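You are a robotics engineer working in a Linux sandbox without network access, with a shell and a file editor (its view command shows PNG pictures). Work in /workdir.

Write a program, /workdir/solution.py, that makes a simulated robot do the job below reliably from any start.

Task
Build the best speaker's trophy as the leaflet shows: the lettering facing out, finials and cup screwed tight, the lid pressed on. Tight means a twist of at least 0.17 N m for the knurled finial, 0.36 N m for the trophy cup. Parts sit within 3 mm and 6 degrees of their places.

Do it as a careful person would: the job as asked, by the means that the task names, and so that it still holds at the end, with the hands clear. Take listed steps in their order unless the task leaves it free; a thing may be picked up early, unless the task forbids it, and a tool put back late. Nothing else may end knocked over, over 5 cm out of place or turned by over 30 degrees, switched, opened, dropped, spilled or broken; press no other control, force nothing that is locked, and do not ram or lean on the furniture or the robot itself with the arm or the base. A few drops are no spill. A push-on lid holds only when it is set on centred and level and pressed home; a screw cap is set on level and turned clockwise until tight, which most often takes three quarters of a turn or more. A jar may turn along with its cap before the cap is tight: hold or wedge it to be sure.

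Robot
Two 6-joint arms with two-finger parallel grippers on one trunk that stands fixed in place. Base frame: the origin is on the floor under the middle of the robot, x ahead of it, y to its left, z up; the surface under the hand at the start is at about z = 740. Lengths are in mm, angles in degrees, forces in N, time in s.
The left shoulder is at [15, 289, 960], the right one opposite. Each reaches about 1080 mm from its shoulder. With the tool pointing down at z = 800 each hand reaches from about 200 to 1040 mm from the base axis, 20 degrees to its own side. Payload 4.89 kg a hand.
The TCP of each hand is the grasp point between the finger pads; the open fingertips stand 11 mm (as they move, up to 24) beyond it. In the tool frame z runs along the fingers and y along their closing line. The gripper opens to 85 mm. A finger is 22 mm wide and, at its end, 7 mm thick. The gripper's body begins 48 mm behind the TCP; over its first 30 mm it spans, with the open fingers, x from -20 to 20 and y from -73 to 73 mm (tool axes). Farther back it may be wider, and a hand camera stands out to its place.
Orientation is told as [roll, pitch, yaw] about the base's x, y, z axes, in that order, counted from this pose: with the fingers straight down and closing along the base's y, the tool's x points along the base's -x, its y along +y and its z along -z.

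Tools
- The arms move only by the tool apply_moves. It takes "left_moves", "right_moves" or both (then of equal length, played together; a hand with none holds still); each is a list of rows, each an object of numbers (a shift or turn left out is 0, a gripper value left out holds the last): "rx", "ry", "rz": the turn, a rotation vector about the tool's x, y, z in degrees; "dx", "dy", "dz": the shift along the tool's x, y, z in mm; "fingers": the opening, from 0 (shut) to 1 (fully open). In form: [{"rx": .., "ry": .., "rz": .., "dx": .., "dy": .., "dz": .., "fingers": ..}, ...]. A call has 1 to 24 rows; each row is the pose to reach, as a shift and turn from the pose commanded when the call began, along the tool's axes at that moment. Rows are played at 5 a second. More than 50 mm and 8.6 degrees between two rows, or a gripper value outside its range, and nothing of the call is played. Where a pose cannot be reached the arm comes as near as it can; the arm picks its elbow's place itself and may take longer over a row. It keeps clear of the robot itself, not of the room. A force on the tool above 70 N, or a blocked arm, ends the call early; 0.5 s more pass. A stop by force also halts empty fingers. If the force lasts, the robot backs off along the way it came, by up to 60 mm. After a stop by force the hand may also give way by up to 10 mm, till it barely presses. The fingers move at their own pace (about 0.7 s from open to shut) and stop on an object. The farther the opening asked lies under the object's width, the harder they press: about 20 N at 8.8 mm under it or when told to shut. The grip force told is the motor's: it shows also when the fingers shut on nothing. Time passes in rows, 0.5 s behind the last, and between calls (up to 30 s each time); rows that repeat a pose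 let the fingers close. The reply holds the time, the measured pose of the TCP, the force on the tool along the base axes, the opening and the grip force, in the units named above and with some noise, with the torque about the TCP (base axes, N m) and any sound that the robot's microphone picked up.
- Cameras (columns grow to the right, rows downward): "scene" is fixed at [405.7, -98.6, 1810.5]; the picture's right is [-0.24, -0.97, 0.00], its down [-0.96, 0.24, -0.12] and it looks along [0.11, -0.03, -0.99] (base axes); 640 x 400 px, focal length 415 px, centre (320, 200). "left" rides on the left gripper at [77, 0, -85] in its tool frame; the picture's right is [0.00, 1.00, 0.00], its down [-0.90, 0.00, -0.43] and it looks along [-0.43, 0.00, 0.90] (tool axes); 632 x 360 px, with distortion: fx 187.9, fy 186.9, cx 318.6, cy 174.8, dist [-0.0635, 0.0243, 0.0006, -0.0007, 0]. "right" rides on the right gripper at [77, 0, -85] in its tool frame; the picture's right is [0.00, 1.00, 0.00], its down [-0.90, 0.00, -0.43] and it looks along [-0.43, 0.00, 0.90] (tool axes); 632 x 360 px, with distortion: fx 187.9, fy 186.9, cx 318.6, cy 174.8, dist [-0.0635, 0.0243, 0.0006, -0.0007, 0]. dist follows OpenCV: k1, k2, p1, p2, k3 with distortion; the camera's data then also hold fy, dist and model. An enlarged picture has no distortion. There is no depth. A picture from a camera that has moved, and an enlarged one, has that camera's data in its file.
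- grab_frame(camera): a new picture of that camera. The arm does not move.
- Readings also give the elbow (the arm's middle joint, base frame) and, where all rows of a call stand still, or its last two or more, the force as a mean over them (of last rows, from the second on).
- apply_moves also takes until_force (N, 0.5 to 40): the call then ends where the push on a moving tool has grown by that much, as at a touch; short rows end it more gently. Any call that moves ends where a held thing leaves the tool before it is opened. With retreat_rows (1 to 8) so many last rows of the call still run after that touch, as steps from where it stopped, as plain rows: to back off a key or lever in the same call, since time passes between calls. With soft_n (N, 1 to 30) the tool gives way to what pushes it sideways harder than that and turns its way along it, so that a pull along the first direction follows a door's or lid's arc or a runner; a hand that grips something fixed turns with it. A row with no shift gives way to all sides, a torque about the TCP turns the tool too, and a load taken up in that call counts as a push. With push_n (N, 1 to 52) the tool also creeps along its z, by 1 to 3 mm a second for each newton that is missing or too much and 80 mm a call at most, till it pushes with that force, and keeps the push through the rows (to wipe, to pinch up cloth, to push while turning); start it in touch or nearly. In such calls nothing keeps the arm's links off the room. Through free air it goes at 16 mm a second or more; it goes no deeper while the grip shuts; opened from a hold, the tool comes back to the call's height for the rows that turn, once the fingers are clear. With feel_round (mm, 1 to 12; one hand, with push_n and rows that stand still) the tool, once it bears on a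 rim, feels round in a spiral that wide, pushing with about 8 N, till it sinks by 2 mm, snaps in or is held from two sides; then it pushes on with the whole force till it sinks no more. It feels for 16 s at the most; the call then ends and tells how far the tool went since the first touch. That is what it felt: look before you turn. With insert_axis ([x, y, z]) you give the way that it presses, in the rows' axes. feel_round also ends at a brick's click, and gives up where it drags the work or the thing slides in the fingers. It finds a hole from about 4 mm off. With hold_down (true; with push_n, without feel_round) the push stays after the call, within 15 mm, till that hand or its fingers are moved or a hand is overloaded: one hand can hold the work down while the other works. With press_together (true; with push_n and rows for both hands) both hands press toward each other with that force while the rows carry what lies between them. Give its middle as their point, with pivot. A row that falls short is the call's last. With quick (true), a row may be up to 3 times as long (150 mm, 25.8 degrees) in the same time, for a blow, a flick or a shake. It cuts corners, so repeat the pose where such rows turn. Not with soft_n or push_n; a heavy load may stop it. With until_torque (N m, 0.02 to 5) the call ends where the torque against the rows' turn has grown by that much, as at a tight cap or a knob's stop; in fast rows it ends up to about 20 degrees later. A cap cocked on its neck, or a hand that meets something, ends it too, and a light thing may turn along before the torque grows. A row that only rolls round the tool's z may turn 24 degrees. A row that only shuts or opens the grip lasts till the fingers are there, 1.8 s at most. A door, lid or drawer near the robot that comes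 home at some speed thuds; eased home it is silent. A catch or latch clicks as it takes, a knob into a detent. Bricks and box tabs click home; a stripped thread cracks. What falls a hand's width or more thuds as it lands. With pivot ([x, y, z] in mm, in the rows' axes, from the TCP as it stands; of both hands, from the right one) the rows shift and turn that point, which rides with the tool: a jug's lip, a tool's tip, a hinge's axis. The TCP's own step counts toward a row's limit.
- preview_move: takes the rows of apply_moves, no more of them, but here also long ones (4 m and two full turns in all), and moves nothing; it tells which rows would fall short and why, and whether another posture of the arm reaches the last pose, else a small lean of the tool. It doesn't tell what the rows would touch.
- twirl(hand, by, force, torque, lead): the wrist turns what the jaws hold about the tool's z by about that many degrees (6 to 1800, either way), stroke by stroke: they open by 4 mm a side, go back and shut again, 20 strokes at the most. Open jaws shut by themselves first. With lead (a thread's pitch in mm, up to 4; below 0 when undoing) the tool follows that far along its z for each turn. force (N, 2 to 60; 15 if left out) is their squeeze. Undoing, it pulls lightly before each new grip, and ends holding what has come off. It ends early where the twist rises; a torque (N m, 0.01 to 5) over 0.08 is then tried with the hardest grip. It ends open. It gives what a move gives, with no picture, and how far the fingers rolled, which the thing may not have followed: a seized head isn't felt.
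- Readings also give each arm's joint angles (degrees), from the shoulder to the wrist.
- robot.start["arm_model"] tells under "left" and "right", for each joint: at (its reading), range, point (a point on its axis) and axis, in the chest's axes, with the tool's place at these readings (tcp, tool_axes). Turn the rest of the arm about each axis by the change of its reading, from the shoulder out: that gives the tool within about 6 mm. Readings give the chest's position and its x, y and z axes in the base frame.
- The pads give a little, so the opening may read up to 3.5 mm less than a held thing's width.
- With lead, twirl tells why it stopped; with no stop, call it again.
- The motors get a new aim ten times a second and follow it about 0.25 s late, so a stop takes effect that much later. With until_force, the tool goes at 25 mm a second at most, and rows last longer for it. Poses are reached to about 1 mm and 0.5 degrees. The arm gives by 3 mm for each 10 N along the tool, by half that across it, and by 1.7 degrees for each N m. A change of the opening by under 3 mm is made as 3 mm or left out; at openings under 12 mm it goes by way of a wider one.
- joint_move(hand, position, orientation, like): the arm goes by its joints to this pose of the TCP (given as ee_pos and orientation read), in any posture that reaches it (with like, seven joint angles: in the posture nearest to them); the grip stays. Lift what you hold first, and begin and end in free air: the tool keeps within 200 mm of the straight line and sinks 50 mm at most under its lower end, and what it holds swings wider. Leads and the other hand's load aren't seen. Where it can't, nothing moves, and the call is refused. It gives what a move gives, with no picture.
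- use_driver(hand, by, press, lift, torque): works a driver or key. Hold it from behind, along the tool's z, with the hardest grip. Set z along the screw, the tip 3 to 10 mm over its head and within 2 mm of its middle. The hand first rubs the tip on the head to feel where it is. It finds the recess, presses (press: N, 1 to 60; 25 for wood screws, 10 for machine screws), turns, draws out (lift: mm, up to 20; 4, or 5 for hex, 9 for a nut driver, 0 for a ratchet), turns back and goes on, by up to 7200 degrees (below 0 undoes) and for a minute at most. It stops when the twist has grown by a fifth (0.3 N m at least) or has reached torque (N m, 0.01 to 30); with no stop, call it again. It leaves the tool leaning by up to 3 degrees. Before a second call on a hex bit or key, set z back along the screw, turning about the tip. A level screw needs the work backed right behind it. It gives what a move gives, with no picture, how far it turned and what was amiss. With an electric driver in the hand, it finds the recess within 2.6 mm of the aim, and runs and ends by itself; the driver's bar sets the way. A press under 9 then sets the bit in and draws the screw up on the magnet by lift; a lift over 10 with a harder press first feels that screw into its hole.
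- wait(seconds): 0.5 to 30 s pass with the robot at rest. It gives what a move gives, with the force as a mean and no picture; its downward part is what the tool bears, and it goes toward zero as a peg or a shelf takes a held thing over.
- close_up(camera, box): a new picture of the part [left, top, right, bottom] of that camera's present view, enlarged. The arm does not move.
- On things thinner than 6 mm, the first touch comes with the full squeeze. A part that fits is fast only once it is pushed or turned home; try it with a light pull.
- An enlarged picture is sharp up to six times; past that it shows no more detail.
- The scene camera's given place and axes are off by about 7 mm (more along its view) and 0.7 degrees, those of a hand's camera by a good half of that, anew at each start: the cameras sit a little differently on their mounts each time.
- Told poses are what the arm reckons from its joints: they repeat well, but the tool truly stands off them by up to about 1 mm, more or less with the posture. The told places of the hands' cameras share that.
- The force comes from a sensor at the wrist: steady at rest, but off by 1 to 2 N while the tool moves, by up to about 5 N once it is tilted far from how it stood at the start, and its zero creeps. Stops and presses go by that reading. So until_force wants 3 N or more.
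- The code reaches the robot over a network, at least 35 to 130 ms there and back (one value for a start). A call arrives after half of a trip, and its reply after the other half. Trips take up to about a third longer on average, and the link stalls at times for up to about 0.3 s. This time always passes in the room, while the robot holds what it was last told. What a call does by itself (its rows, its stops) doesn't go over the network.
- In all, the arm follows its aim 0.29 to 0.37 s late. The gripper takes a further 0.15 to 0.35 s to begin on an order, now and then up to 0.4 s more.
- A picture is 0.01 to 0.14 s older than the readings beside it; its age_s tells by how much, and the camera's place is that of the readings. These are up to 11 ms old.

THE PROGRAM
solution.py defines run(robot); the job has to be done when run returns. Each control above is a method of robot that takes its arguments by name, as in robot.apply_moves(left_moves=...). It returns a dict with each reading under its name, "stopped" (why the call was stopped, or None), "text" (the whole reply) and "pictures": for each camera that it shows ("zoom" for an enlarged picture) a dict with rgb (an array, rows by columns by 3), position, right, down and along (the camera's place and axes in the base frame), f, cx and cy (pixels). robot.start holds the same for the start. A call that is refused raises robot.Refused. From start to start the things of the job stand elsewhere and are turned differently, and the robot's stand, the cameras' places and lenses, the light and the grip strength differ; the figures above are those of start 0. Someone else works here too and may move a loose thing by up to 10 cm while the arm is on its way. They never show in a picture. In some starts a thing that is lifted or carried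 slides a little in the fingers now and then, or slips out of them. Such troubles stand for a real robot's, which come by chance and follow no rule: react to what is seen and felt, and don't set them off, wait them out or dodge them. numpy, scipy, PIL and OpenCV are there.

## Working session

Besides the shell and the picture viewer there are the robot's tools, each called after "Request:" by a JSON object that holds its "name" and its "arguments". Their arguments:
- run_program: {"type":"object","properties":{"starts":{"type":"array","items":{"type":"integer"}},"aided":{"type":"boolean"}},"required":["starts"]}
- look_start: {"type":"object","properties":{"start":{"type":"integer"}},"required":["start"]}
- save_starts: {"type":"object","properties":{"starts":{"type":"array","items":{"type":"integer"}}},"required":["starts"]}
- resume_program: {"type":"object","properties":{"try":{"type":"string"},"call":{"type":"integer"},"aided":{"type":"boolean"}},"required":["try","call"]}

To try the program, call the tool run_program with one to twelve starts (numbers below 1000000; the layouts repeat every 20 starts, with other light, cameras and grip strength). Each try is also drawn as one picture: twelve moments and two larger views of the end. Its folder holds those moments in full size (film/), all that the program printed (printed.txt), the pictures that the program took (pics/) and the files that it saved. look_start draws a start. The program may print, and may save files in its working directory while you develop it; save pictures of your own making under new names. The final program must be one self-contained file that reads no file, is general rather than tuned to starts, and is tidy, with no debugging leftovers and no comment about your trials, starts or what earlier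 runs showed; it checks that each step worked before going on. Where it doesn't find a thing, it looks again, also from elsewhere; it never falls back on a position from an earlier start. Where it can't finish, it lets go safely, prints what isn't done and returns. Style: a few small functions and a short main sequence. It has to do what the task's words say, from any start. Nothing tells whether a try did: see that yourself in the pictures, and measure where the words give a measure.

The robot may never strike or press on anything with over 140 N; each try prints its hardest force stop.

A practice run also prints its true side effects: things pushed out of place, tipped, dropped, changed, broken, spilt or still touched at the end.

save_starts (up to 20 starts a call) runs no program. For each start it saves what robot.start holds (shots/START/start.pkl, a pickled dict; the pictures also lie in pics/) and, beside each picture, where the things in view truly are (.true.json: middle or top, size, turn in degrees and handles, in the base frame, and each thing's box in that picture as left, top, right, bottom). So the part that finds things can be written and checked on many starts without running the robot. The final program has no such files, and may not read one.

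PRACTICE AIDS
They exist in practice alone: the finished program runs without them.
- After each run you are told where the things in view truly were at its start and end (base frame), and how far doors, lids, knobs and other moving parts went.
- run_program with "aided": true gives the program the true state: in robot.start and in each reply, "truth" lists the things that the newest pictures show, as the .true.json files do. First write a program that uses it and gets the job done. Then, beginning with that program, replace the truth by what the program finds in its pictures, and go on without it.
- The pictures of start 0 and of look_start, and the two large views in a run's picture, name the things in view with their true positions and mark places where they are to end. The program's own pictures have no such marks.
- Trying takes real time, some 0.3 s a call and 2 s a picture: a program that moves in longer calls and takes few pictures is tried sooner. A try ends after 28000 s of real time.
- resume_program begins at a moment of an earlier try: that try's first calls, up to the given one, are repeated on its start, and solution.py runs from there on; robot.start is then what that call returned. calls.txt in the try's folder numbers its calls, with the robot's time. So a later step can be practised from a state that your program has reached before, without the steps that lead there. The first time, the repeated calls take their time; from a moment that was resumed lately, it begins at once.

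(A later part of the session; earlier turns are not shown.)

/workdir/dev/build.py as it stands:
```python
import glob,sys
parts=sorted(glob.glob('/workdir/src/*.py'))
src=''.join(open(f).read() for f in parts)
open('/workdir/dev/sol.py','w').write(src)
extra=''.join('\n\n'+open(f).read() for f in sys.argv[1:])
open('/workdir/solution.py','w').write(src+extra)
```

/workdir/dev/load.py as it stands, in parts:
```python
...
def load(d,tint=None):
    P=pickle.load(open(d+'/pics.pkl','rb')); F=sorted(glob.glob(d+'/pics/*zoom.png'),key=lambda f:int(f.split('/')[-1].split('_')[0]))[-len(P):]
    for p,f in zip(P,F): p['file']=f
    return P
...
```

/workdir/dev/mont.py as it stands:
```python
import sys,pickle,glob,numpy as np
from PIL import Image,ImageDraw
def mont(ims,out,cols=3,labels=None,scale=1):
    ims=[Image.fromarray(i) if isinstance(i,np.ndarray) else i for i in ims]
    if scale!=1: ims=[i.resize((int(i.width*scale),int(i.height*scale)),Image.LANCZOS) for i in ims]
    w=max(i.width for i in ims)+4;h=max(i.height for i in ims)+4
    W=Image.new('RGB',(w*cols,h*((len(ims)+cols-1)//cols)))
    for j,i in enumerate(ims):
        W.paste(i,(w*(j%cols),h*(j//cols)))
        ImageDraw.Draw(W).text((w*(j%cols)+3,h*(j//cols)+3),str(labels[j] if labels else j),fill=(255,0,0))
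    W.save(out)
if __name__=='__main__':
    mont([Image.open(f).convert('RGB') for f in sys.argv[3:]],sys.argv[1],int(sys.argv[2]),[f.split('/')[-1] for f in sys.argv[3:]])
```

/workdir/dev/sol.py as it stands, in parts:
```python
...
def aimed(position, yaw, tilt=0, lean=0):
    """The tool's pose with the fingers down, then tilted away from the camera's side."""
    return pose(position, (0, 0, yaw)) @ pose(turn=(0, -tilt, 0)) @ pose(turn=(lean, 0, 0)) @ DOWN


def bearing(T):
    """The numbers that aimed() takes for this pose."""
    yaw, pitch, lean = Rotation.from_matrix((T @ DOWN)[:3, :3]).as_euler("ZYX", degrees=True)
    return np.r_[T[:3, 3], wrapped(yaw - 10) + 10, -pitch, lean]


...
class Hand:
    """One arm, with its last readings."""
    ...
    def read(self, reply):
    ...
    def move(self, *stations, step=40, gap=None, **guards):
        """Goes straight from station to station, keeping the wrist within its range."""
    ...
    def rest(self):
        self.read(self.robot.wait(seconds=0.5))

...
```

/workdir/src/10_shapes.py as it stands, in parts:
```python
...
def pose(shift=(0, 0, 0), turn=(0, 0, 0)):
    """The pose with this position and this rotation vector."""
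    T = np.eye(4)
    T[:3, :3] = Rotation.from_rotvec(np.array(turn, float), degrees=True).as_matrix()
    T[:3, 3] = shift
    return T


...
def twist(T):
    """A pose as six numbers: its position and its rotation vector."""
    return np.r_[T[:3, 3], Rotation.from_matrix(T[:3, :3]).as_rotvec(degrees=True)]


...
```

View /workdir/tmp/s.png

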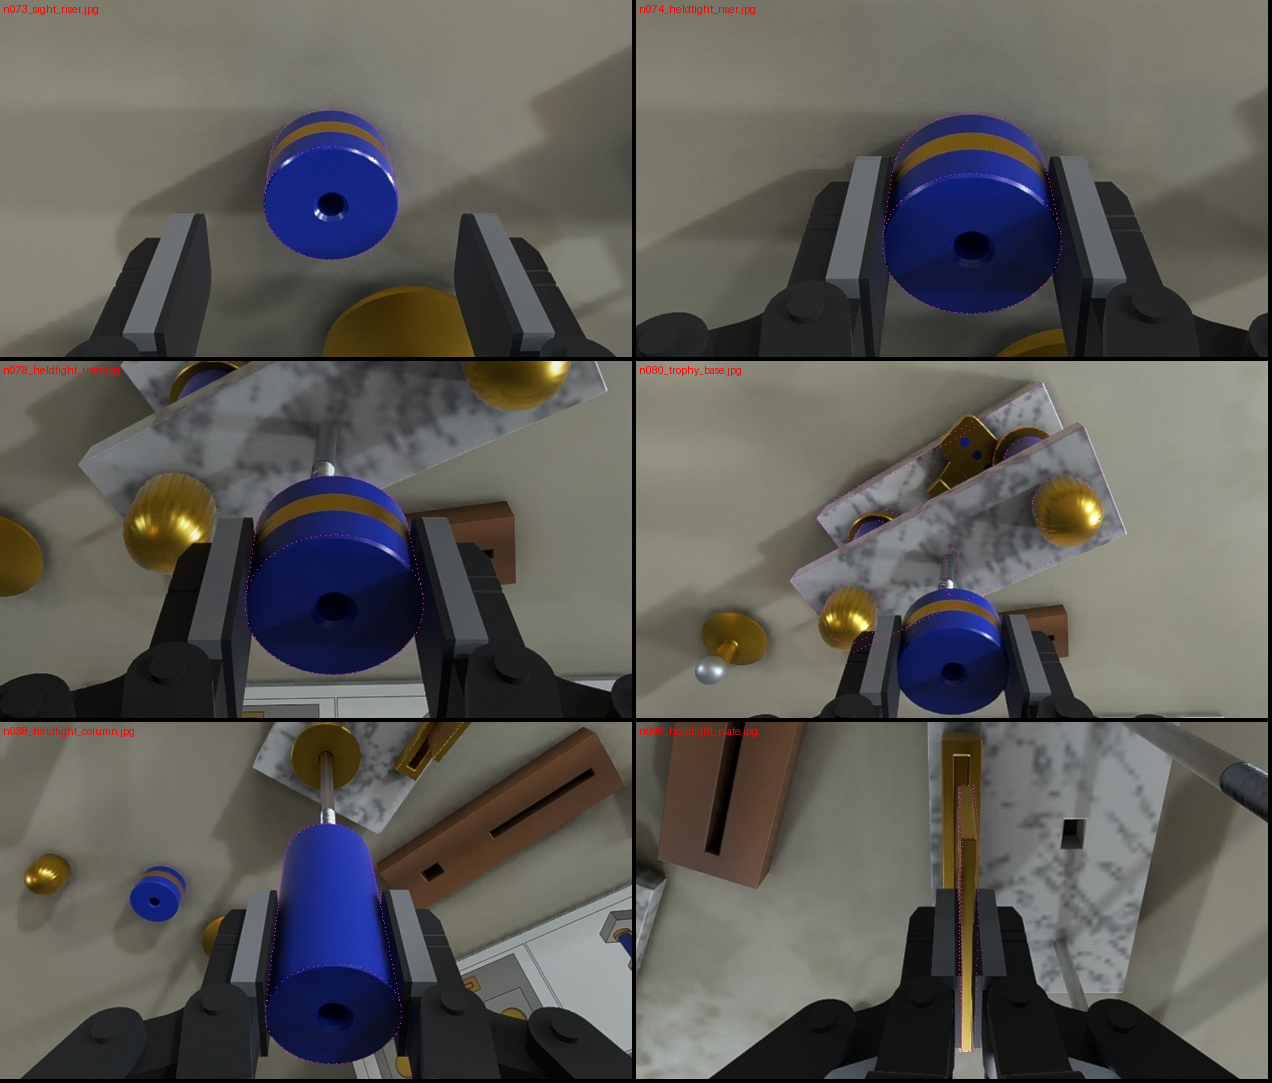

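```bash
cd /workdir && grep -v '^  # n0' runs/010_start20/log.txt | cut -c1-190 | sed -n '10,48p;60,82p;95,175p'
```

```text
t284.4 677.5 -385.0 797.1 2.1 -0.1 0.0 g24.4/32 F 0.5 -0.3 -0.1 Q 0.05 0.08 -0.02 j-11 
t289.1 638.0 -123.1 953.8 115.6 -0.3 -0.1 g24.4/32 F -0.2 -0.1 -0.2 Q 0.03 -0.03 -0.01 j-100 
t290.7 632.3 -89.5 924.6 130.3 0.0 -0.1 g24.4/32 F 0.3 -0.3 -0.1 Q 0.04 0.06 0.00 j-112 
t291.9 632.4 -89.6 924.6 130.3 0.0 -0.1 g24.4/32 F 0.3 -0.3 0.1 Q 0.05 0.06 0.00 j-112 
t293.2 632.4 -89.6 924.6 130.3 0.0 -0.1 g24.4/32 F -0.3 -0.6 0.0 Q 0.08 -0.03 -0.01 j-112 
t295.5 633.5 -90.2 903.4 130.8 -0.1 -0.5 g24.4/32 F -0.1 -0.2 0.4 Q 0.05 -0.02 0.01 j-113 
t298.3 633.4 -90.2 890.8 130.8 0.1 0.0 g24.4/32 F 0.3 0.3 0.6 Q -0.04 0.04 0.00 j-113 !! stopped in row 11 TOUCH
  # set on 7.205976815385043
t303.6 633.5 -89.6 889.8 -153.3 0.1 -0.1 g24.4/32 F -0.1 -0.5 3.0 Q 0.07 0.04 0.02 j172 
  # turned 284 z 889.8
t308.0 633.7 -89.4 889.9 189.3 -0.2 0.0 g35.7/0 F 0.3 -0.2 0.3 Q 0.04 0.04 -0.01 j-171 
t315.8 633.9 -89.5 889.2 -152.8 0.1 0.0 g24.9/32 F -0.3 0.1 3.0 Q 0.08 0.06 0.02 j171 
  # turned 626 z 889.2
t320.2 633.6 -89.6 889.1 189.4 -0.0 -0.1 g34.8/0 F -0.4 0.1 0.1 Q -0.01 -0.05 -0.02 j-171 
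t327.5 633.9 -89.7 888.0 -152.7 -0.0 -0.1 g24.4/32 F 0.2 0.0 2.9 Q 0.01 0.03 0.02 j171 
  # turned 968 z 888.0
t332.0 633.6 -89.7 888.0 189.1 -0.1 0.1 g35.7/0 F 0.1 -0.2 0.3 Q 0.03 0.02 -0.01 j-171 
t340.2 633.3 -89.9 887.2 -152.4 -0.0 0.0 g24.9/31 F -0.7 -0.2 3.0 Q 0.00 -0.09 0.03 j171 
  # turned 1310 z 887.2
t344.6 633.5 -89.5 887.4 189.0 -0.2 0.0 g34.8/0 F 0.3 0.0 0.2 Q 0.00 0.06 -0.01 j-171 
t352.6 633.6 -89.6 886.4 -152.7 -0.0 0.0 g24.9/32 F -0.5 -0.2 3.5 Q 0.03 -0.03 0.01 j171 
  # turned 1651 z 886.4
t357.2 633.4 -89.5 886.5 189.4 -0.0 0.0 g34.8/0 F 0.1 -0.3 0.2 Q 0.05 0.01 -0.01 j-171 
t363.6 633.4 -89.7 885.4 -152.8 -0.0 -0.1 g24.4/32 F 0.4 -0.2 3.0 Q -0.04 0.07 0.00 j171 
  # turned 1993 z 885.4
t368.0 633.1 -89.6 885.5 189.2 -0.2 0.1 g35.7/0 F 0.6 -0.4 0.1 Q 0.05 0.09 0.00 j-171 
t372.7 633.4 -89.7 884.9 33.4 -0.2 0.0 g24.4/32 F 0.0 -0.5 -0.3 Q 0.05 0.01 -0.15 j-15 !! stopped in row 10 the torque grew by the amount asked
  # turned 2149 z 884.9
t374.1 633.4 -89.6 884.9 31.7 -0.1 0.0 g24.4/32 F 0.3 -0.5 0.3 Q 0.10 0.01 0.27 j-14 
t375.5 633.5 -89.7 884.9 28.6 -0.1 -0.0 g24.4/32 F 0.5 0.1 0.1 Q -0.05 0.01 0.30 j-10 
t376.9 633.5 -89.7 884.9 25.9 -0.1 -0.0 g24.4/32 F 0.4 -0.7 0.3 Q -0.01 0.07 0.29 j-8 
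t378.3 633.5 -89.7 884.9 22.8 -0.1 0.0 g24.4/32 F 0.1 -0.6 0.1 Q 0.17 0.04 0.22 j-5 
t379.7 633.5 -89.7 884.9 19.8 -0.2 -0.0 g24.9/32 F -0.1 -0.9 0.6 Q -0.05 0.01 0.20 j-2 
t381.1 633.4 -89.7 884.9 16.7 -0.2 -0.0 g24.9/32 F 0.4 0.4 -0.1 Q -0.04 0.01 0.26 j2 
t382.6 633.5 -90.0 884.8 13.7 -0.2 0.0 g24.9/32 F 0.6 -0.2 0.2 Q -0.02 0.04 0.19 j5 
t383.9 633.5 -90.0 884.8 10.6 -0.2 0.0 g24.9/32 F 0.5 -0.7 0.2 Q 0.21 0.08 0.12 j8 
t385.4 633.5 -90.0 884.8 7.5 -0.2 0.0 g24.9/32 F -0.1 0.0 0.5 Q -0.05 0.00 0.13 j11 
t386.8 633.5 -90.0 884.8 4.6 -0.2 -0.0 g24.9/31 F 0.0 0.0 0.4 Q 0.06 0.01 0.09 j14 
t388.2 633.4 -90.0 884.8 1.4 -0.2 -0.0 g24.4/32 F 0.3 -0.4 0.4 Q 0.21 0.09 -0.03 j17 
t407.1 499.2 -415.5 767.3 1.2 -0.0 0.0 g47.6/0 F 0.4 0.0 0.6 Q 0.02 0.06 0.00 j-18 
t408.7 499.2 -415.5 767.3 1.2 -0.0 0.0 g24.1/32 F 0.3 -0.2 0.7 Q 0.02 0.06 0.01 j-18 
t409.8 499.2 -415.5 767.3 1.2 -0.0 0.0 g24.1/32 F 0.3 -0.2 0.9 Q 0.01 0.06 0.01 j-18 
t411.4 499.1 -414.7 797.9 1.2 -0.0 0.0 g24.1/32 F 0.2 0.1 -0.4 Q 0.00 0.04 -0.02 j-18 
t413.1 499.2 -414.7 797.9 1.2 -0.0 0.0 g24.1/32 F 0.1 0.1 -0.6 Q -0.01 0.01 -0.03 j-18 
t417.9 634.5 -221.9 954.3 115.9 -0.0 -0.3 g24.1/32 F -0.2 -0.3 0.0 Q 0.05 -0.03 -0.02 j-110 
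t419.5 652.2 -198.2 924.0 129.9 -0.1 0.2 g24.1/32 F 0.0 -0.4 0.1 Q 0.05 0.01 -0.02 j-122 
t420.6 652.1 -198.3 924.0 129.9 -0.1 0.2 g24.1/32 F 0.1 -0.1 0.4 Q 0.01 0.02 -0.01 j-122 
t422.0 652.1 -198.3 924.0 129.9 -0.1 0.2 g24.1/32 F 0.2 0.3 0.4 Q -0.03 0.04 -0.01 j-122 
t424.2 651.4 -196.5 904.4 130.4 -0.2 -0.2 g24.1/32 F 0.1 -0.3 0.5 Q 0.05 0.02 -0.01 j-122 
t427.0 651.7 -198.0 891.2 129.9 -0.2 -0.1 g24.1/32 F 0.1 -0.2 1.1 Q -0.01 0.07 -0.03 j-122 !! stopped in row 11 TOUCH
  # set on 7.253588592864503
t432.8 651.7 -198.3 890.5 -162.7 0.1 0.0 g24.1/32 F -2.3 -4.0 3.7 Q -0.02 0.05 0.01 j171 
  # turned 292 z 890.5
t437.6 652.4 -197.4 890.5 179.5 0.1 0.0 g35.1/0 F 0.4 0.2 0.3 Q -0.01 0.08 0.00 j-171 
t443.8 652.0 -198.1 889.8 -162.8 -0.1 0.2 g24.9/31 F 1.1 -2.9 2.9 Q 0.01 0.03 0.01 j171 
  # turned 635 z 889.8
t448.8 652.0 -198.1 889.9 179.5 0.1 0.1 g34.8/0 F 0.1 0.1 0.2 Q 0.01 0.02 -0.02 j-171 
t457.9 652.3 -198.0 889.0 -163.0 -0.0 -0.1 g24.4/32 F 0.3 -0.1 3.3 Q -0.03 0.04 0.02 j171 
  # turned 977 z 889.0
t462.4 652.1 -198.0 889.0 179.5 0.2 0.1 g35.7/0 F 0.1 -0.4 0.1 Q 0.06 0.02 -0.01 j-171 
t470.2 652.3 -198.1 888.2 -162.6 0.1 0.1 g24.9/31 F 0.3 0.2 3.0 Q -0.01 0.05 0.01 j171 
  # turned 1320 z 888.2
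t523.6 652.0 -198.1 886.5 29.6 -0.0 -0.1 g37.7/0 F 0.2 0.2 0.5 Q -0.02 0.04 -0.02 j-21 
t524.8 651.9 -198.2 946.9 29.6 0.1 -0.1 g37.7/0 F -0.1 -0.1 0.1 Q 0.02 0.00 -0.02 j-21 
t526.2 652.0 -198.1 946.8 -21.5 -0.0 -0.1 g37.7/0 F 0.1 -0.3 0.1 Q 0.04 0.02 -0.02 j30 
===== Step(name='riser', place=(0, 12, 116), entry=35, tip=4, width=34, tilt=0)
t532.2 650.6 -293.8 834.2 95.0 -0.2 -0.2 g56.3/0 F 0.6 0.1 0.6 Q 0.00 0.09 -0.01 j-96 
t533.5 649.4 -294.2 796.5 95.0 0.3 -0.1 g56.3/0 F 0.2 0.1 0.9 Q -0.01 0.04 0.00 j-96 
t534.5 649.5 -294.2 796.6 95.0 0.2 -0.1 g56.3/0 F 0.3 0.0 0.9 Q 0.01 0.04 -0.01 j-96 
t536.0 649.9 -295.2 792.2 96.8 0.2 0.2 g56.3/0 F 0.0 0.0 1.0 Q 0.01 0.01 -0.01 j-98 
t538.0 650.3 -293.5 767.9 96.8 -0.3 0.1 g56.3/0 F 0.6 0.1 0.9 Q -0.01 0.10 0.00 j-97 
t540.3 650.4 -294.0 768.0 96.8 -0.3 0.1 g32.8/32 F 0.4 -0.3 0.8 Q 0.04 0.08 -0.01 j-98 
t541.4 650.4 -294.0 768.0 96.8 -0.3 0.1 g32.8/32 F 0.4 0.1 0.8 Q 0.00 0.08 -0.01 j-97 
t543.0 650.3 -294.3 798.0 96.8 -0.3 0.1 g32.8/31 F 0.4 0.2 -0.3 Q -0.01 0.07 -0.03 j-98 
t544.6 650.3 -294.3 798.0 96.8 -0.3 0.1 g32.8/31 F 0.5 0.1 -0.2 Q 0.01 0.10 -0.03 j-98 
t549.0 643.2 -143.9 944.9 10.2 -0.2 -0.0 g32.8/31 F 0.3 0.2 0.6 Q -0.02 0.06 0.00 j3 
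t550.1 643.2 -143.9 944.8 10.2 -0.2 -0.0 g32.8/32 F 0.5 -0.2 0.5 Q 0.04 0.07 0.00 j3 
t551.5 643.2 -143.9 944.8 10.2 -0.2 -0.0 g32.8/31 F 0.0 -0.3 0.5 Q 0.05 0.02 -0.01 j3 
t553.7 643.0 -144.5 923.0 9.7 -0.2 0.0 g32.8/31 F 0.3 -0.2 0.6 Q 0.04 0.07 -0.01 j4 
t555.9 644.6 -144.9 914.6 9.7 -0.3 0.5 g32.8/31 F 0.2 -0.2 0.8 Q 0.04 0.04 0.00 j3 
t557.2 644.1 -144.1 913.0 9.7 -0.3 0.6 g32.8/31 F -0.8 0.8 1.1 Q 0.04 0.14 0.00 j3 !! stopped in row 3 TOUCH
t558.4 644.3 -144.2 913.4 9.7 -0.2 0.1 g32.8/32 F -0.1 0.5 0.8 Q 0.08 0.10 -0.02 j4 !! stopped in row 3 TOUCH
  # seated 28.862153874123464
t559.8 644.6 -145.2 913.7 9.7 -0.2 0.1 g48.1/0 F 0.6 0.0 -0.2 Q 0.00 0.10 -0.01 j4 
t561.1 644.6 -145.2 913.7 9.7 -0.2 0.1 g48.1/0 F 0.5 0.0 -0.1 Q 0.01 0.09 -0.01 j4 
t562.3 644.6 -145.1 973.2 9.7 -0.2 0.1 g48.1/0 F 0.3 -0.2 -0.1 Q 0.04 0.05 -0.03 j4 
===== Step(name='cup', place=(0, 12, 138), entry=13, tip=32, width=53, tilt=0)
t567.3 623.6 -506.4 830.6 -18.2 -0.0 0.3 g74.8/0 F 0.4 0.2 1.0 Q -0.01 0.06 0.01 j-4 
t568.4 623.7 -506.4 830.7 -18.2 0.1 0.3 g74.8/0 F 0.0 0.1 1.3 Q 0.00 0.00 0.00 j-4 
t570.1 624.5 -508.4 825.6 -18.2 -0.4 0.0 g74.8/0 F 0.5 -0.2 0.8 Q 0.03 0.08 0.00 j-4 
t572.5 624.8 -507.9 793.2 -17.7 0.3 -0.1 g74.8/0 F 0.5 -0.2 1.1 Q 0.03 0.09 -0.01 j-5 
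t574.8 624.7 -507.9 793.3 -17.7 0.3 -0.1 g52.8/32 F 0.6 0.1 0.8 Q 0.01 0.08 -0.01 j-5 
t575.9 624.7 -507.9 793.3 -17.7 0.3 -0.1 g52.8/32 F 0.3 0.0 1.0 Q 0.00 0.05 -0.02 j-5 
t577.5 624.8 -507.7 822.9 -17.7 0.3 -0.1 g52.8/32 F -0.1 -0.5 -1.1 Q 0.07 0.00 -0.03 j-5 
t579.1 624.8 -507.7 822.9 -17.7 0.3 -0.1 g52.8/32 F 0.3 -0.4 -1.1 Q 0.06 0.06 -0.03 j-5 
t583.9 638.9 -234.7 983.2 93.0 0.2 -0.2 g52.5/32 F 0.7 -0.6 -0.5 Q 0.10 0.09 -0.01 j-88 
t586.2 642.9 -144.6 969.7 130.3 0.4 0.0 g52.5/31 F -0.1 -0.1 -0.1 Q 0.03 -0.01 0.00 j-117 
t587.3 642.9 -144.6 969.7 130.3 0.4 0.0 g52.5/31 F 0.4 -0.3 -0.1 Q 0.05 0.07 0.00 j-117 
t588.7 642.9 -144.6 969.7 130.3 0.4 0.0 g52.5/31 F -0.1 -0.2 0.0 Q 0.04 -0.01 0.01 j-117 
t590.9 642.4 -143.8 950.1 130.2 0.3 -0.5 g52.5/32 F 0.4 -0.2 0.1 Q 0.02 0.06 0.00 j-117 
t593.6 642.3 -142.7 936.1 130.2 -0.0 -0.2 g52.5/31 F -1.0 3.0 0.9 Q -0.01 0.11 -0.02 j-117 !! stopped in row 11 TOUCH
  # set on 3.8518259987530428
t599.5 642.0 -143.7 935.3 -157.8 -0.0 -0.2 g52.5/31 F -2.4 -2.0 1.2 Q 0.12 -0.01 0.04 j171 
  # turned 288 z 935.3
t604.1 642.9 -143.2 935.4 184.7 0.1 0.0 g85.3/0 F 0.6 0.3 0.2 Q -0.03 0.09 -0.03 j-171 
t611.8 642.9 -143.1 934.3 -157.7 0.1 0.0 g51.9/32 F 0.5 -0.5 3.7 Q 0.07 0.07 0.03 j171 
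  # turned 630 z 934.3
t616.2 642.9 -143.2 935.3 184.2 -0.0 0.1 g85.3/0 F 0.3 0.0 -0.1 Q 0.01 0.06 -0.02 j-171 
t624.5 642.6 -143.2 934.6 -157.3 -0.0 0.1 g51.9/32 F 0.5 0.1 3.4 Q 0.01 0.09 0.05 j171 
  # turned 972 z 934.6
t628.4 642.4 -143.2 935.0 96.6 0.1 0.0 g85.3/0 F 0.2 0.2 0.1 Q -0.02 0.04 -0.02 j-83 
t632.1 642.7 -143.3 934.8 -10.9 0.1 0.1 g52.8/32 F 0.6 1.7 0.6 Q -0.52 0.02 -0.34 j24 !! stopped in row 7 the torque grew by the amount asked
  # turned 1079 z 934.8
t633.5 642.7 -143.2 934.8 -12.0 -0.0 0.1 g52.8/31 F 0.1 -1.2 0.6 Q 0.64 0.01 0.07 j25 
t635.0 642.7 -143.3 934.8 -14.8 -0.0 0.1 g52.8/31 F 1.0 0.5 0.9 Q 0.16 -0.01 0.44 j28 
t636.4 642.7 -143.2 934.8 -17.6 -0.0 0.1 g52.8/31 F 0.2 -1.3 0.4 Q 0.46 0.06 0.30 j31 
t637.8 642.7 -143.2 934.8 -20.1 -0.0 0.1 g52.8/32 F 0.1 -0.3 0.6 Q 0.02 0.01 0.64 j34 
t639.2 642.6 -143.2 934.8 -23.3 -0.0 0.1 g52.5/31 F 0.6 -0.4 0.4 Q 0.02 0.09 0.52 j37 
t640.6 642.7 -143.2 934.9 -26.7 -0.0 0.0 g51.9/30 F 0.5 -0.1 0.7 Q 0.00 0.08 0.38 j40 
t642.0 642.6 -143.2 934.9 -29.2 -0.0 0.0 g51.6/29 F 0.1 0.0 0.7 Q -0.03 0.04 0.59 j43 
t643.4 642.6 -143.2 934.9 -32.0 -0.0 0.0 g51.6/29 F 0.5 0.0 0.2 Q -0.01 0.08 0.71 j45 
t645.0 642.6 -143.2 934.9 -33.4 -0.0 0.0 g85.3/0 F 0.1 0.3 0.3 Q -0.03 0.01 -0.01 j47 
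t646.2 642.6 -143.2 934.9 -33.3 -0.0 0.0 g85.3/0 F 0.2 0.1 0.6 Q -0.01 0.03 -0.01 j47 
t647.6 642.6 -143.2 934.9 -33.3 -0.0 0.0 g67.3/0 F 0.1 0.1 0.3 Q -0.01 0.00 -0.02 j47 
t648.7 642.6 -143.2 934.9 -33.3 -0.0 0.0 g67.3/0 F 0.4 0.0 -0.1 Q 0.01 0.05 -0.01 j47 
t649.9 642.4 -143.2 994.4 -33.3 -0.0 0.0 g67.3/0 F 0.1 -0.3 0.2 Q 0.05 0.03 -0.03 j47 
t651.0 642.5 -143.2 994.6 -16.4 -0.0 0.0 g67.3/0 F 0.5 0.0 -0.1 Q 0.01 0.08 -0.03 j30 
===== Step(name='lid', place=(0, 12, 190), entry=6, tip=17, width=22, tilt=0)
t655.2 561.9 -312.0 834.6 1.1 0.2 0.0 g44.1/0 F -0.3 0.1 0.6 Q -0.02 -0.03 -0.01 j-4 
t656.3 562.0 -312.0 834.8 1.1 0.2 0.0 g44.1/0 F -0.3 0.2 0.6 Q -0.03 -0.04 -0.01 j-4 
t657.9 562.7 -313.1 829.7 -1.1 -0.3 -0.2 g44.1/0 F -0.2 0.2 0.6 Q -0.03 -0.01 0.00 j-2 
t660.8 561.9 -313.0 781.7 -0.6 0.1 0.0 g44.1/0 F 0.2 -0.3 0.6 Q 0.04 0.05 -0.01 j-2 
t662.4 561.9 -313.0 781.7 -0.6 0.1 0.0 g20.0/32 F 0.3 -0.1 0.8 Q 0.00 0.06 0.00 j-2 
t663.5 561.9 -313.0 781.7 -0.6 0.1 0.0 g20.0/32 F 0.4 -0.4 0.8 Q 0.05 0.08 -0.01 j-2 
t665.1 562.2 -313.1 811.4 -0.6 0.1 0.0 g20.0/32 F 0.2 0.2 -0.2 Q -0.03 0.03 -0.03 j-2 
t666.8 562.2 -313.1 811.4 -0.6 0.1 0.0 g20.0/32 F 0.0 -0.2 -0.5 Q 0.03 -0.01 -0.02 j-2 
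t670.2 641.5 -144.7 1004.3 -4.9 0.0 0.1 g20.0/32 F 0.3 -0.1 0.5 Q 0.01 0.06 -0.01 j18 
t671.3 641.5 -144.9 1004.4 -4.9 0.0 0.1 g20.0/31 F 0.2 -0.6 0.5 Q 0.07 0.05 -0.01 j18 
t672.6 641.5 -144.9 1004.4 -4.9 0.0 0.1 g20.0/32 F 0.4 -0.4 0.5 Q 0.05 0.06 -0.01 j18 
t674.9 643.6 -143.1 982.6 -5.3 0.1 0.1 g20.0/32 F 0.1 0.0 0.2 Q 0.00 0.02 -0.03 j19 
t677.0 642.7 -143.3 977.6 -5.5 0.1 0.1 g20.0/32 F 0.5 0.1 1.2 Q 0.00 0.04 -0.02 j19 !! stopped in row 7 TOUCH
  # set on 4.7878248033262025
t678.8 642.7 -143.3 977.5 -5.5 0.1 0.1 g20.0/32 F 0.0 -0.2 4.8 Q 0.02 0.03 -0.02 j19 
```

```bash
cd /workdir && cat > dev/x4.py <<'E'
def run(robot):
    np.set_printoptions(precision=2, suppress=True, linewidth=200)
    hand = Hand(robot, 'right')
    hand.move(aimed((600, -150, 1000), 60)); hand.rest()
    aim = hand.T
    out = open('x4.txt', 'w')
    def go(rows, **kw):
        nonlocal aim
        before = hand.T
        hand.read(robot.apply_moves(right_moves=[dict(zip(("dx", "dy", "dz", "rx", "ry", "rz"), map(float, r))) for r in rows], **kw))
        aim = aim @ pose(rows[-1][:3], rows[-1][3:])
        print(np.array(rows[-1], float), len(rows), kw, 'did', twist(inv(before) @ hand.T), 'off', twist(inv(aim) @ hand.T), file=out, flush=True)
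    def line(d, n, **kw):
        go([np.array(d) * min(i / n, 1) for i in range(1, n + 2)], **kw)
    for d in (10, 10, -10, 30): line((0, 0, d, 0, 0, 0), 2)
    for d in (10, -10): line((0, 0, d, 0, 0, 0), 4, until_force=6)
    for k in (0, 1):
        for d in (.2, .2, .5, -.5, 1, -1): line(np.eye(6)[k] * d, 1)
    for k in (3, 4, 5):
        for d in (.2, .2, -.4, .5, -.2): line(np.eye(6)[k] * d, 1)
    for d in ((.5, .5, 10, .3, .3, .3), (-.5, -.5, 10, -.3, -.3, -.3), (0, 0, 10, 0, 0, 0)): line(d, 3)
    for d in ((100, 0, -50, 0, 0, 30), (-100, 50, 0, 0, 0, -40), (0, -100, 50, 0, 0, 20), (0, 0, 0, 0, 0, 0), (0, 0, 20, 0, 0, 0)): line(d, 6)
    for i in range(3):
        line(twist(inv(hand.T) @ aimed((620, -120, 950), 40)), 6)
        print(bearing(hand.T), file=out, flush=True)
E
python dev/build.py dev/x4.py
```

```text
(no output)
```

Request:
{"name": "run_program", "arguments": {"starts": [20]}}

```text
start 20: the program ran to its end; ended at 68 s after 46 calls; force stops 0; side effects: none; picture: runs/011_start20/film.png
truly, at the start (base frame, mm): trophy base middle [630.0, -146.0, 806.0], turned -80.0 degrees; engraved plate middle [754.0, -150.0, 761.0], turned -85.0 degrees; speech bubble middle [761.0, -232.0, 771.0], turned -85.0 degrees; column foot middle [454.0, -45.0, 745.0], turned 59.0 degrees; trophy column middle [458.0, 41.0, 774.0], turned 145.0 degrees; column foot middle [471.0, -154.0, 745.0], turned 67.0 degrees; trophy column middle [591.0, 126.0, 774.0], turned 146.0 degrees; marble shelf middle [721.0, 67.0, 762.0], turned 122.0 degrees; short riser middle [650.0, -294.0, 751.0], turned -70.0 degrees; knurled finial middle [678.0, -384.0, 753.0], turned -76.0 degrees; knurled finial middle [499.0, -414.0, 753.0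], turned 44.0 degrees; trophy cup middle [624.0, -507.0, 769.0], turned -18.0 degrees; trophy lid middle [562.0, -312.0, 769.0], turned 46.0 degrees; plate holder middle [757.0, -182.0, 748.0], turned -85.0 degrees
truly, at the end (base frame, mm): trophy base middle [630.0, -146.0, 806.0], turned -80.0 degrees; engraved plate middle [754.0, -150.0, 761.0], turned -85.0 degrees; speech bubble middle [761.0, -232.0, 771.0], turned -85.0 degrees; column foot middle [454.0, -45.0, 745.0], turned 59.0 degrees; trophy column middle [458.0, 41.0, 774.0], turned 145.0 degrees; column foot middle [471.0, -154.0, 745.0], turned 67.0 degrees; trophy column middle [591.0, 126.0, 774.0], turned 146.0 degrees; marble shelf middle [721.0, 67.0, 762.0], turned 122.0 degrees; short riser middle [650.0, -294.0, 751.0], turned -70.0 degrees; knurled finial middle [678.0, -384.0, 753.0], turned -76.0 degrees; knurled finial middle [499.0, -414.0, 753.0], turned 44.0 degrees; trophy cup middle [624.0, -507.0, 769.0], turned -18.0 degrees; trophy lid middle [562.0, -312.0, 769.0], turned 46.0 degrees; plate holder middle [757.0, -182.0, 748.0], turned -85.0 degrees; leaflet middle [917.0, -184.0, 873.0], turned -95.0 degrees
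```

```bash
cd /workdir && sed -E 's/ +/ /g' runs/011_start20/x4.txt
```

```text
[ 0. 0. 10. 0. 0. 0.] 3 {} did [ 0.1 -0.07 10. -0. 0. 0. ] off [ 0.1 -0.07 -0. -0. 0. 0. ]
[ 0. 0. 10. 0. 0. 0.] 3 {} did [ 0.07 0.07 9.9 -0.1 0. 0. ] off [ 0.17 0. -0.1 -0.1 0. 0. ]
[ 0. 0. -10. 0. 0. 0.] 3 {} did [-0.1 0.08 -9.7 0.1 -0. -0. ] off [ 0.07 0.07 0.2 -0. 0. 0. ]
[ 0. 0. 30. 0. 0. 0.] 3 {} did [-0.1 -0.31 30.2 -0. 0. 0. ] off [-0.03 -0.24 0.4 -0. 0. 0. ]
[ 0. 0. 10. 0. 0. 0.] 5 {'until_force': 6} did [ 0.2 0.11 9.5 -0. 0. 0. ] off [ 0.17 -0.14 -0.1 -0. 0. 0. ]
[ 0. 0. -10. 0. 0. 0.] 5 {'until_force': 6} did [-0.02 0.02 -9.9 -0. 0. 0. ] off [ 0.16 -0.12 -0. -0. 0. 0. ]
[0.2 0. 0. 0. 0. 0. ] 2 {} did [-0. -0. 0. -0. 0. 0.] off [-0.04 -0.12 -0. -0. 0. 0. ]
[0.2 0. 0. 0. 0. 0. ] 2 {} did [-0. -0. 0. -0. 0. 0.] off [-0.24 -0.12 -0. -0. 0. 0. ]
[0.5 0. 0. 0. 0. 0. ] 2 {} did [-0. -0. 0. -0. 0. 0.] off [-0.74 -0.12 -0. -0. 0. 0. ]
[-0.5 -0. -0. -0. -0. -0. ] 2 {} did [-0. -0. 0. -0. 0. 0.] off [-0.24 -0.12 -0. -0. 0. 0. ]
[1. 0. 0. 0. 0. 0.] 2 {} did [ 0.93 0.62 -0. -0. 0. 0. ] off [-0.31 0.5 -0. -0. 0. 0. ]
[-1. -0. -0. -0. -0. -0.] 2 {} did [-1.01 -0.34 0.1 -0. 0. 0. ] off [-0.32 0.15 0.1 -0. 0. 0. ]
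[0. 0.2 0. 0. 0. 0. ] 2 {} did [ 0.09 -0.05 -0. -0. 0. 0. ] off [-0.23 -0.1 0.1 -0. 0. 0. ]
[0. 0.2 0. 0. 0. 0. ] 2 {} did [ 0. 0. 0. -0. 0. 0.] off [-0.23 -0.3 0.1 -0. 0. 0. ]
[0. 0.5 0. 0. 0. 0. ] 2 {} did [ 0.34 1.19 -0.1 -0. 0. 0. ] off [ 0.11 0.39 0. -0. 0. 0. ]
[-0. -0.5 -0. -0. -0. -0. ] 2 {} did [-0.25 -1.24 0.1 -0.1 -0. 0.1 ] off [-0.14 -0.35 0.1 -0.1 -0. 0.1 ]
[0. 1. 0. 0. 0. 0.] 2 {} did [-0.08 1.66 0.01 0.1 0. -0.1 ] off [-0.22 0.32 0.1 -0. 0. 0. ]
[-0. -1. -0. -0. -0. -0.] 2 {} did [ 0.04 -1.53 -0. 0. -0. 0.1 ] off [-0.18 -0.21 0.1 0. -0. 0.1 ]
[0. 0. 0. 0.2 0. 0. ] 2 {} did [-0.04 0.14 0. -0. 0. -0.1 ] off [-0.22 -0.07 0.1 -0.2 0. -0. ]
[0. 0. 0. 0.2 0. 0. ] 2 {} did [ 0.27 0.07 -0. 0.5 -0.1 0. ] off [ 0.06 0. 0.1 0.1 -0.1 0. ]
[-0. -0. -0. -0.4 -0. -0. ] 2 {} did [-0.19 -0.12 0. -0.3 0.4 -0. ] off [-0.13 -0.12 0.1 0.2 0.3 0. ]
[0. 0. 0. 0.5 0. 0. ] 2 {} did [ 0.14 0.04 0. 0.3 -0.4 0.1 ] off [ 0.01 -0.09 0.1 0. -0.1 0.1 ]
[-0. -0. -0. -0.2 -0. -0. ] 2 {} did [-0. 0. -0. 0. -0. 0.] off [ 0.01 -0.09 0.1 0.2 -0.1 0.1 ]
[0. 0. 0. 0. 0.2 0. ] 2 {} did [-0.05 -0.09 0. -0.3 0.4 -0. ] off [-0.04 -0.17 0.1 -0.1 0.1 0.1 ]
[0. 0. 0. 0. 0.2 0. ] 2 {} did [ 0. 0. -0. 0. 0. -0.] off [-0.04 -0.17 0.1 -0.1 -0.1 0.1 ]
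[-0. -0. -0. -0. -0.4 -0. ] 2 {} did [ 0. 0. -0. 0. 0. -0.] off [-0.04 -0.17 0.1 -0.1 0.3 0.1 ]
[0. 0. 0. 0. 0.5 0. ] 2 {} did [-0.04 0.14 -0. 0.4 0.3 -0.1 ] off [-0.08 -0.04 0.1 0.3 0.1 -0. ]
[-0. -0. -0. -0. -0.2 -0. ] 2 {} did [ 0. 0. 0. -0. 0. 0.1] off [-0.08 -0.04 0.1 0.3 0.3 0.1 ]
[0. 0. 0. 0. 0. 0.2] 2 {} did [ 0. 0. 0. 0. -0. 0.] off [-0.08 -0.04 0.1 0.3 0.3 -0.1 ]
[0. 0. 0. 0. 0. 0.2] 2 {} did [ 0.04 -0.14 0. -0.2 -0.2 0.3 ] off [-0.05 -0.17 0.1 0.1 0.1 -0. ]
[-0. -0. -0. -0. -0. -0.4] 2 {} did [ 0. 0. 0. 0. -0. -0.5] off [-0.04 -0.17 0.1 0.1 0.1 -0.1 ]
[0. 0. 0. 0. 0. 0.5] 2 {} did [-0.05 -0.09 0. -0. 0. 0.5 ] off [-0.1 -0.26 0.1 0.1 0.1 -0.1 ]
[-0. -0. -0. -0. -0. -0.2] 2 {} did [ 0.05 0.09 -0. 0. -0. -0. ] off [-0.04 -0.17 0.1 0.1 0.1 0.1 ]
[ 0.5 0.5 10. 0.3 0.3 0.3] 4 {} did [ 0.42 0.47 10.2 0.3 0.3 -0. ] off [-0.11 -0.22 0.3 0.1 0.1 -0.2 ]
[-0.5 -0.5 10. -0.3 -0.3 -0.3] 4 {} did [-0.58 -0.31 9.7 -0.4 -0.3 0. ] off [-0.17 -0.05 0. -0. 0.1 0.1 ]
[ 0. 0. 10. 0. 0. 0.] 4 {} did [-0.31 0.19 10.1 -0. -0. 0. ] off [-0.46 0.14 0.1 -0. 0.1 0.1 ]
[100. 0. -50. 0. 0. 30.] 7 {} did [100.71 -0.09 -49.87 0.12 -0.14 29.9 ] off [ 0.25 0.11 0.05 0.13 -0.07 -0. ]
[-100. 50. 0. 0. 0. -40.] 7 {} did [-100.19 50.72 0.25 -0.28 0.15 -40. ] off [-0.49 0.67 0.28 -0.16 0.07 -0. ]
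[ 0. -100. 50. 0. 0. 20.] 7 {} did [ 0.6 -100.01 49. 0.19 0.05 20. ] off [ 0.43 0.7 -0.43 0.07 0.14 -0. ]
[0. 0. 0. 0. 0. 0.] 7 {} did [ 0. 0. 0. 0.1 0. -0. ] off [ 0.43 0.7 -0.43 0.17 0.14 -0. ]
[ 0. 0. 20. 0. 0. 0.] 7 {} did [-0.65 -0.19 20. -0. -0. 0. ] off [-0.17 0.45 -0.43 0.17 0.14 -0. ]
[ 10.42 102.38 -39.66 -0.42 -0.27 9.7 ] 7 {} did [ 10.61 101.83 -39.56 -0.62 -0.38 9.8 ] off [-0.07 0.03 -0.05 -0.01 0.01 0.1 ]
[ 620.3 -120.5 949.9 39.9 0.1 0.2]
[-0.09 0.58 -0.1 0.2 0.1 -0.1 ] 7 {} did [-0.21 0.09 0. -0. 0.1 0. ] off [-0.18 -0.46 0.04 -0.21 0.01 0.2 ]
[ 620.4 -120.3 949.9 39.9 -0. 0.2]
[ 0.11 0.49 -0.1 0.2 0. -0.1 ] 7 {} did [-0.54 1.11 0. 0.5 0.2 -0. ] off [-0.84 0.16 0.14 0.09 0.21 0.3 ]
[ 620.1 -119.1 949.9 39.9 -0.2 -0.3]
```

```bash
cd /workdir && export OMP_NUM_THREADS=1 && cat > dev/t4.py <<'E'
from load import *
ims=[];lab=[]
for d,ks in (('runs/010_start20',(6,7)),('runs/009_start24',(56,59,23,24,18,19)),('runs/008_start20',(14,))):
    P=load(d)
    for k in ks:
        p=P[k]; ims.append(Image.open(p['file']).convert('RGB')); lab.append(d+str(k))
        if 'start20' in d and k<8: print(bearing(p['T']),[(t['centre'],t['tilt'],t['foot_top_z']) for t in p['truth'] if 'riser' in t['name']])
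mont(ims,'tmp/s.png',3,lab,scale=0.75)
E
python dev/t4.py; grep -o "; the commanded pose[^|]*" runs/*/log.txt runs/*/printed.txt | sort | uniq -c | head -5; grep -h -o "stopped[^\\]*commanded[^\\]*" -r runs/00[345]_start6/printed.txt | head -3
```

```text
[ 649.5 -294.2  796.6   95.     0.2   -0.1] [([650.0, -294.0, 751.0], 0, [740.0, 762.0])]
[ 643.2 -143.9  944.8   10.2   -0.2   -0. ] [([643.0, -144.0, 932.0], 0, [921.0, 943.0])]
      1 runs/008_start20/log.txt:; the commanded pose is now the measured one
      1 runs/008_start20/log.txt:; the commanded pose is now the measured one stops so far: 1, the hardest at 70 N 
      3 runs/008_start20/log.txt:; the commanded pose now lies on the row's line, as far along as the tool got
      1 runs/008_start20/log.txt:; the commanded pose now lies on the row's line, as far along as the tool got stopped in row 5 (right hand): the force on the tool changed by as much as was asked; the commanded pose now lies on the row's line, as far along as the tool got
      1 runs/008_start20/log.txt:; the commanded pose now lies on the row's line, as far along as the tool got stopped in row 6 (right hand): the force on the tool changed by as much as was asked; the commanded pose now lies on the row's line, as far along as the tool got
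```

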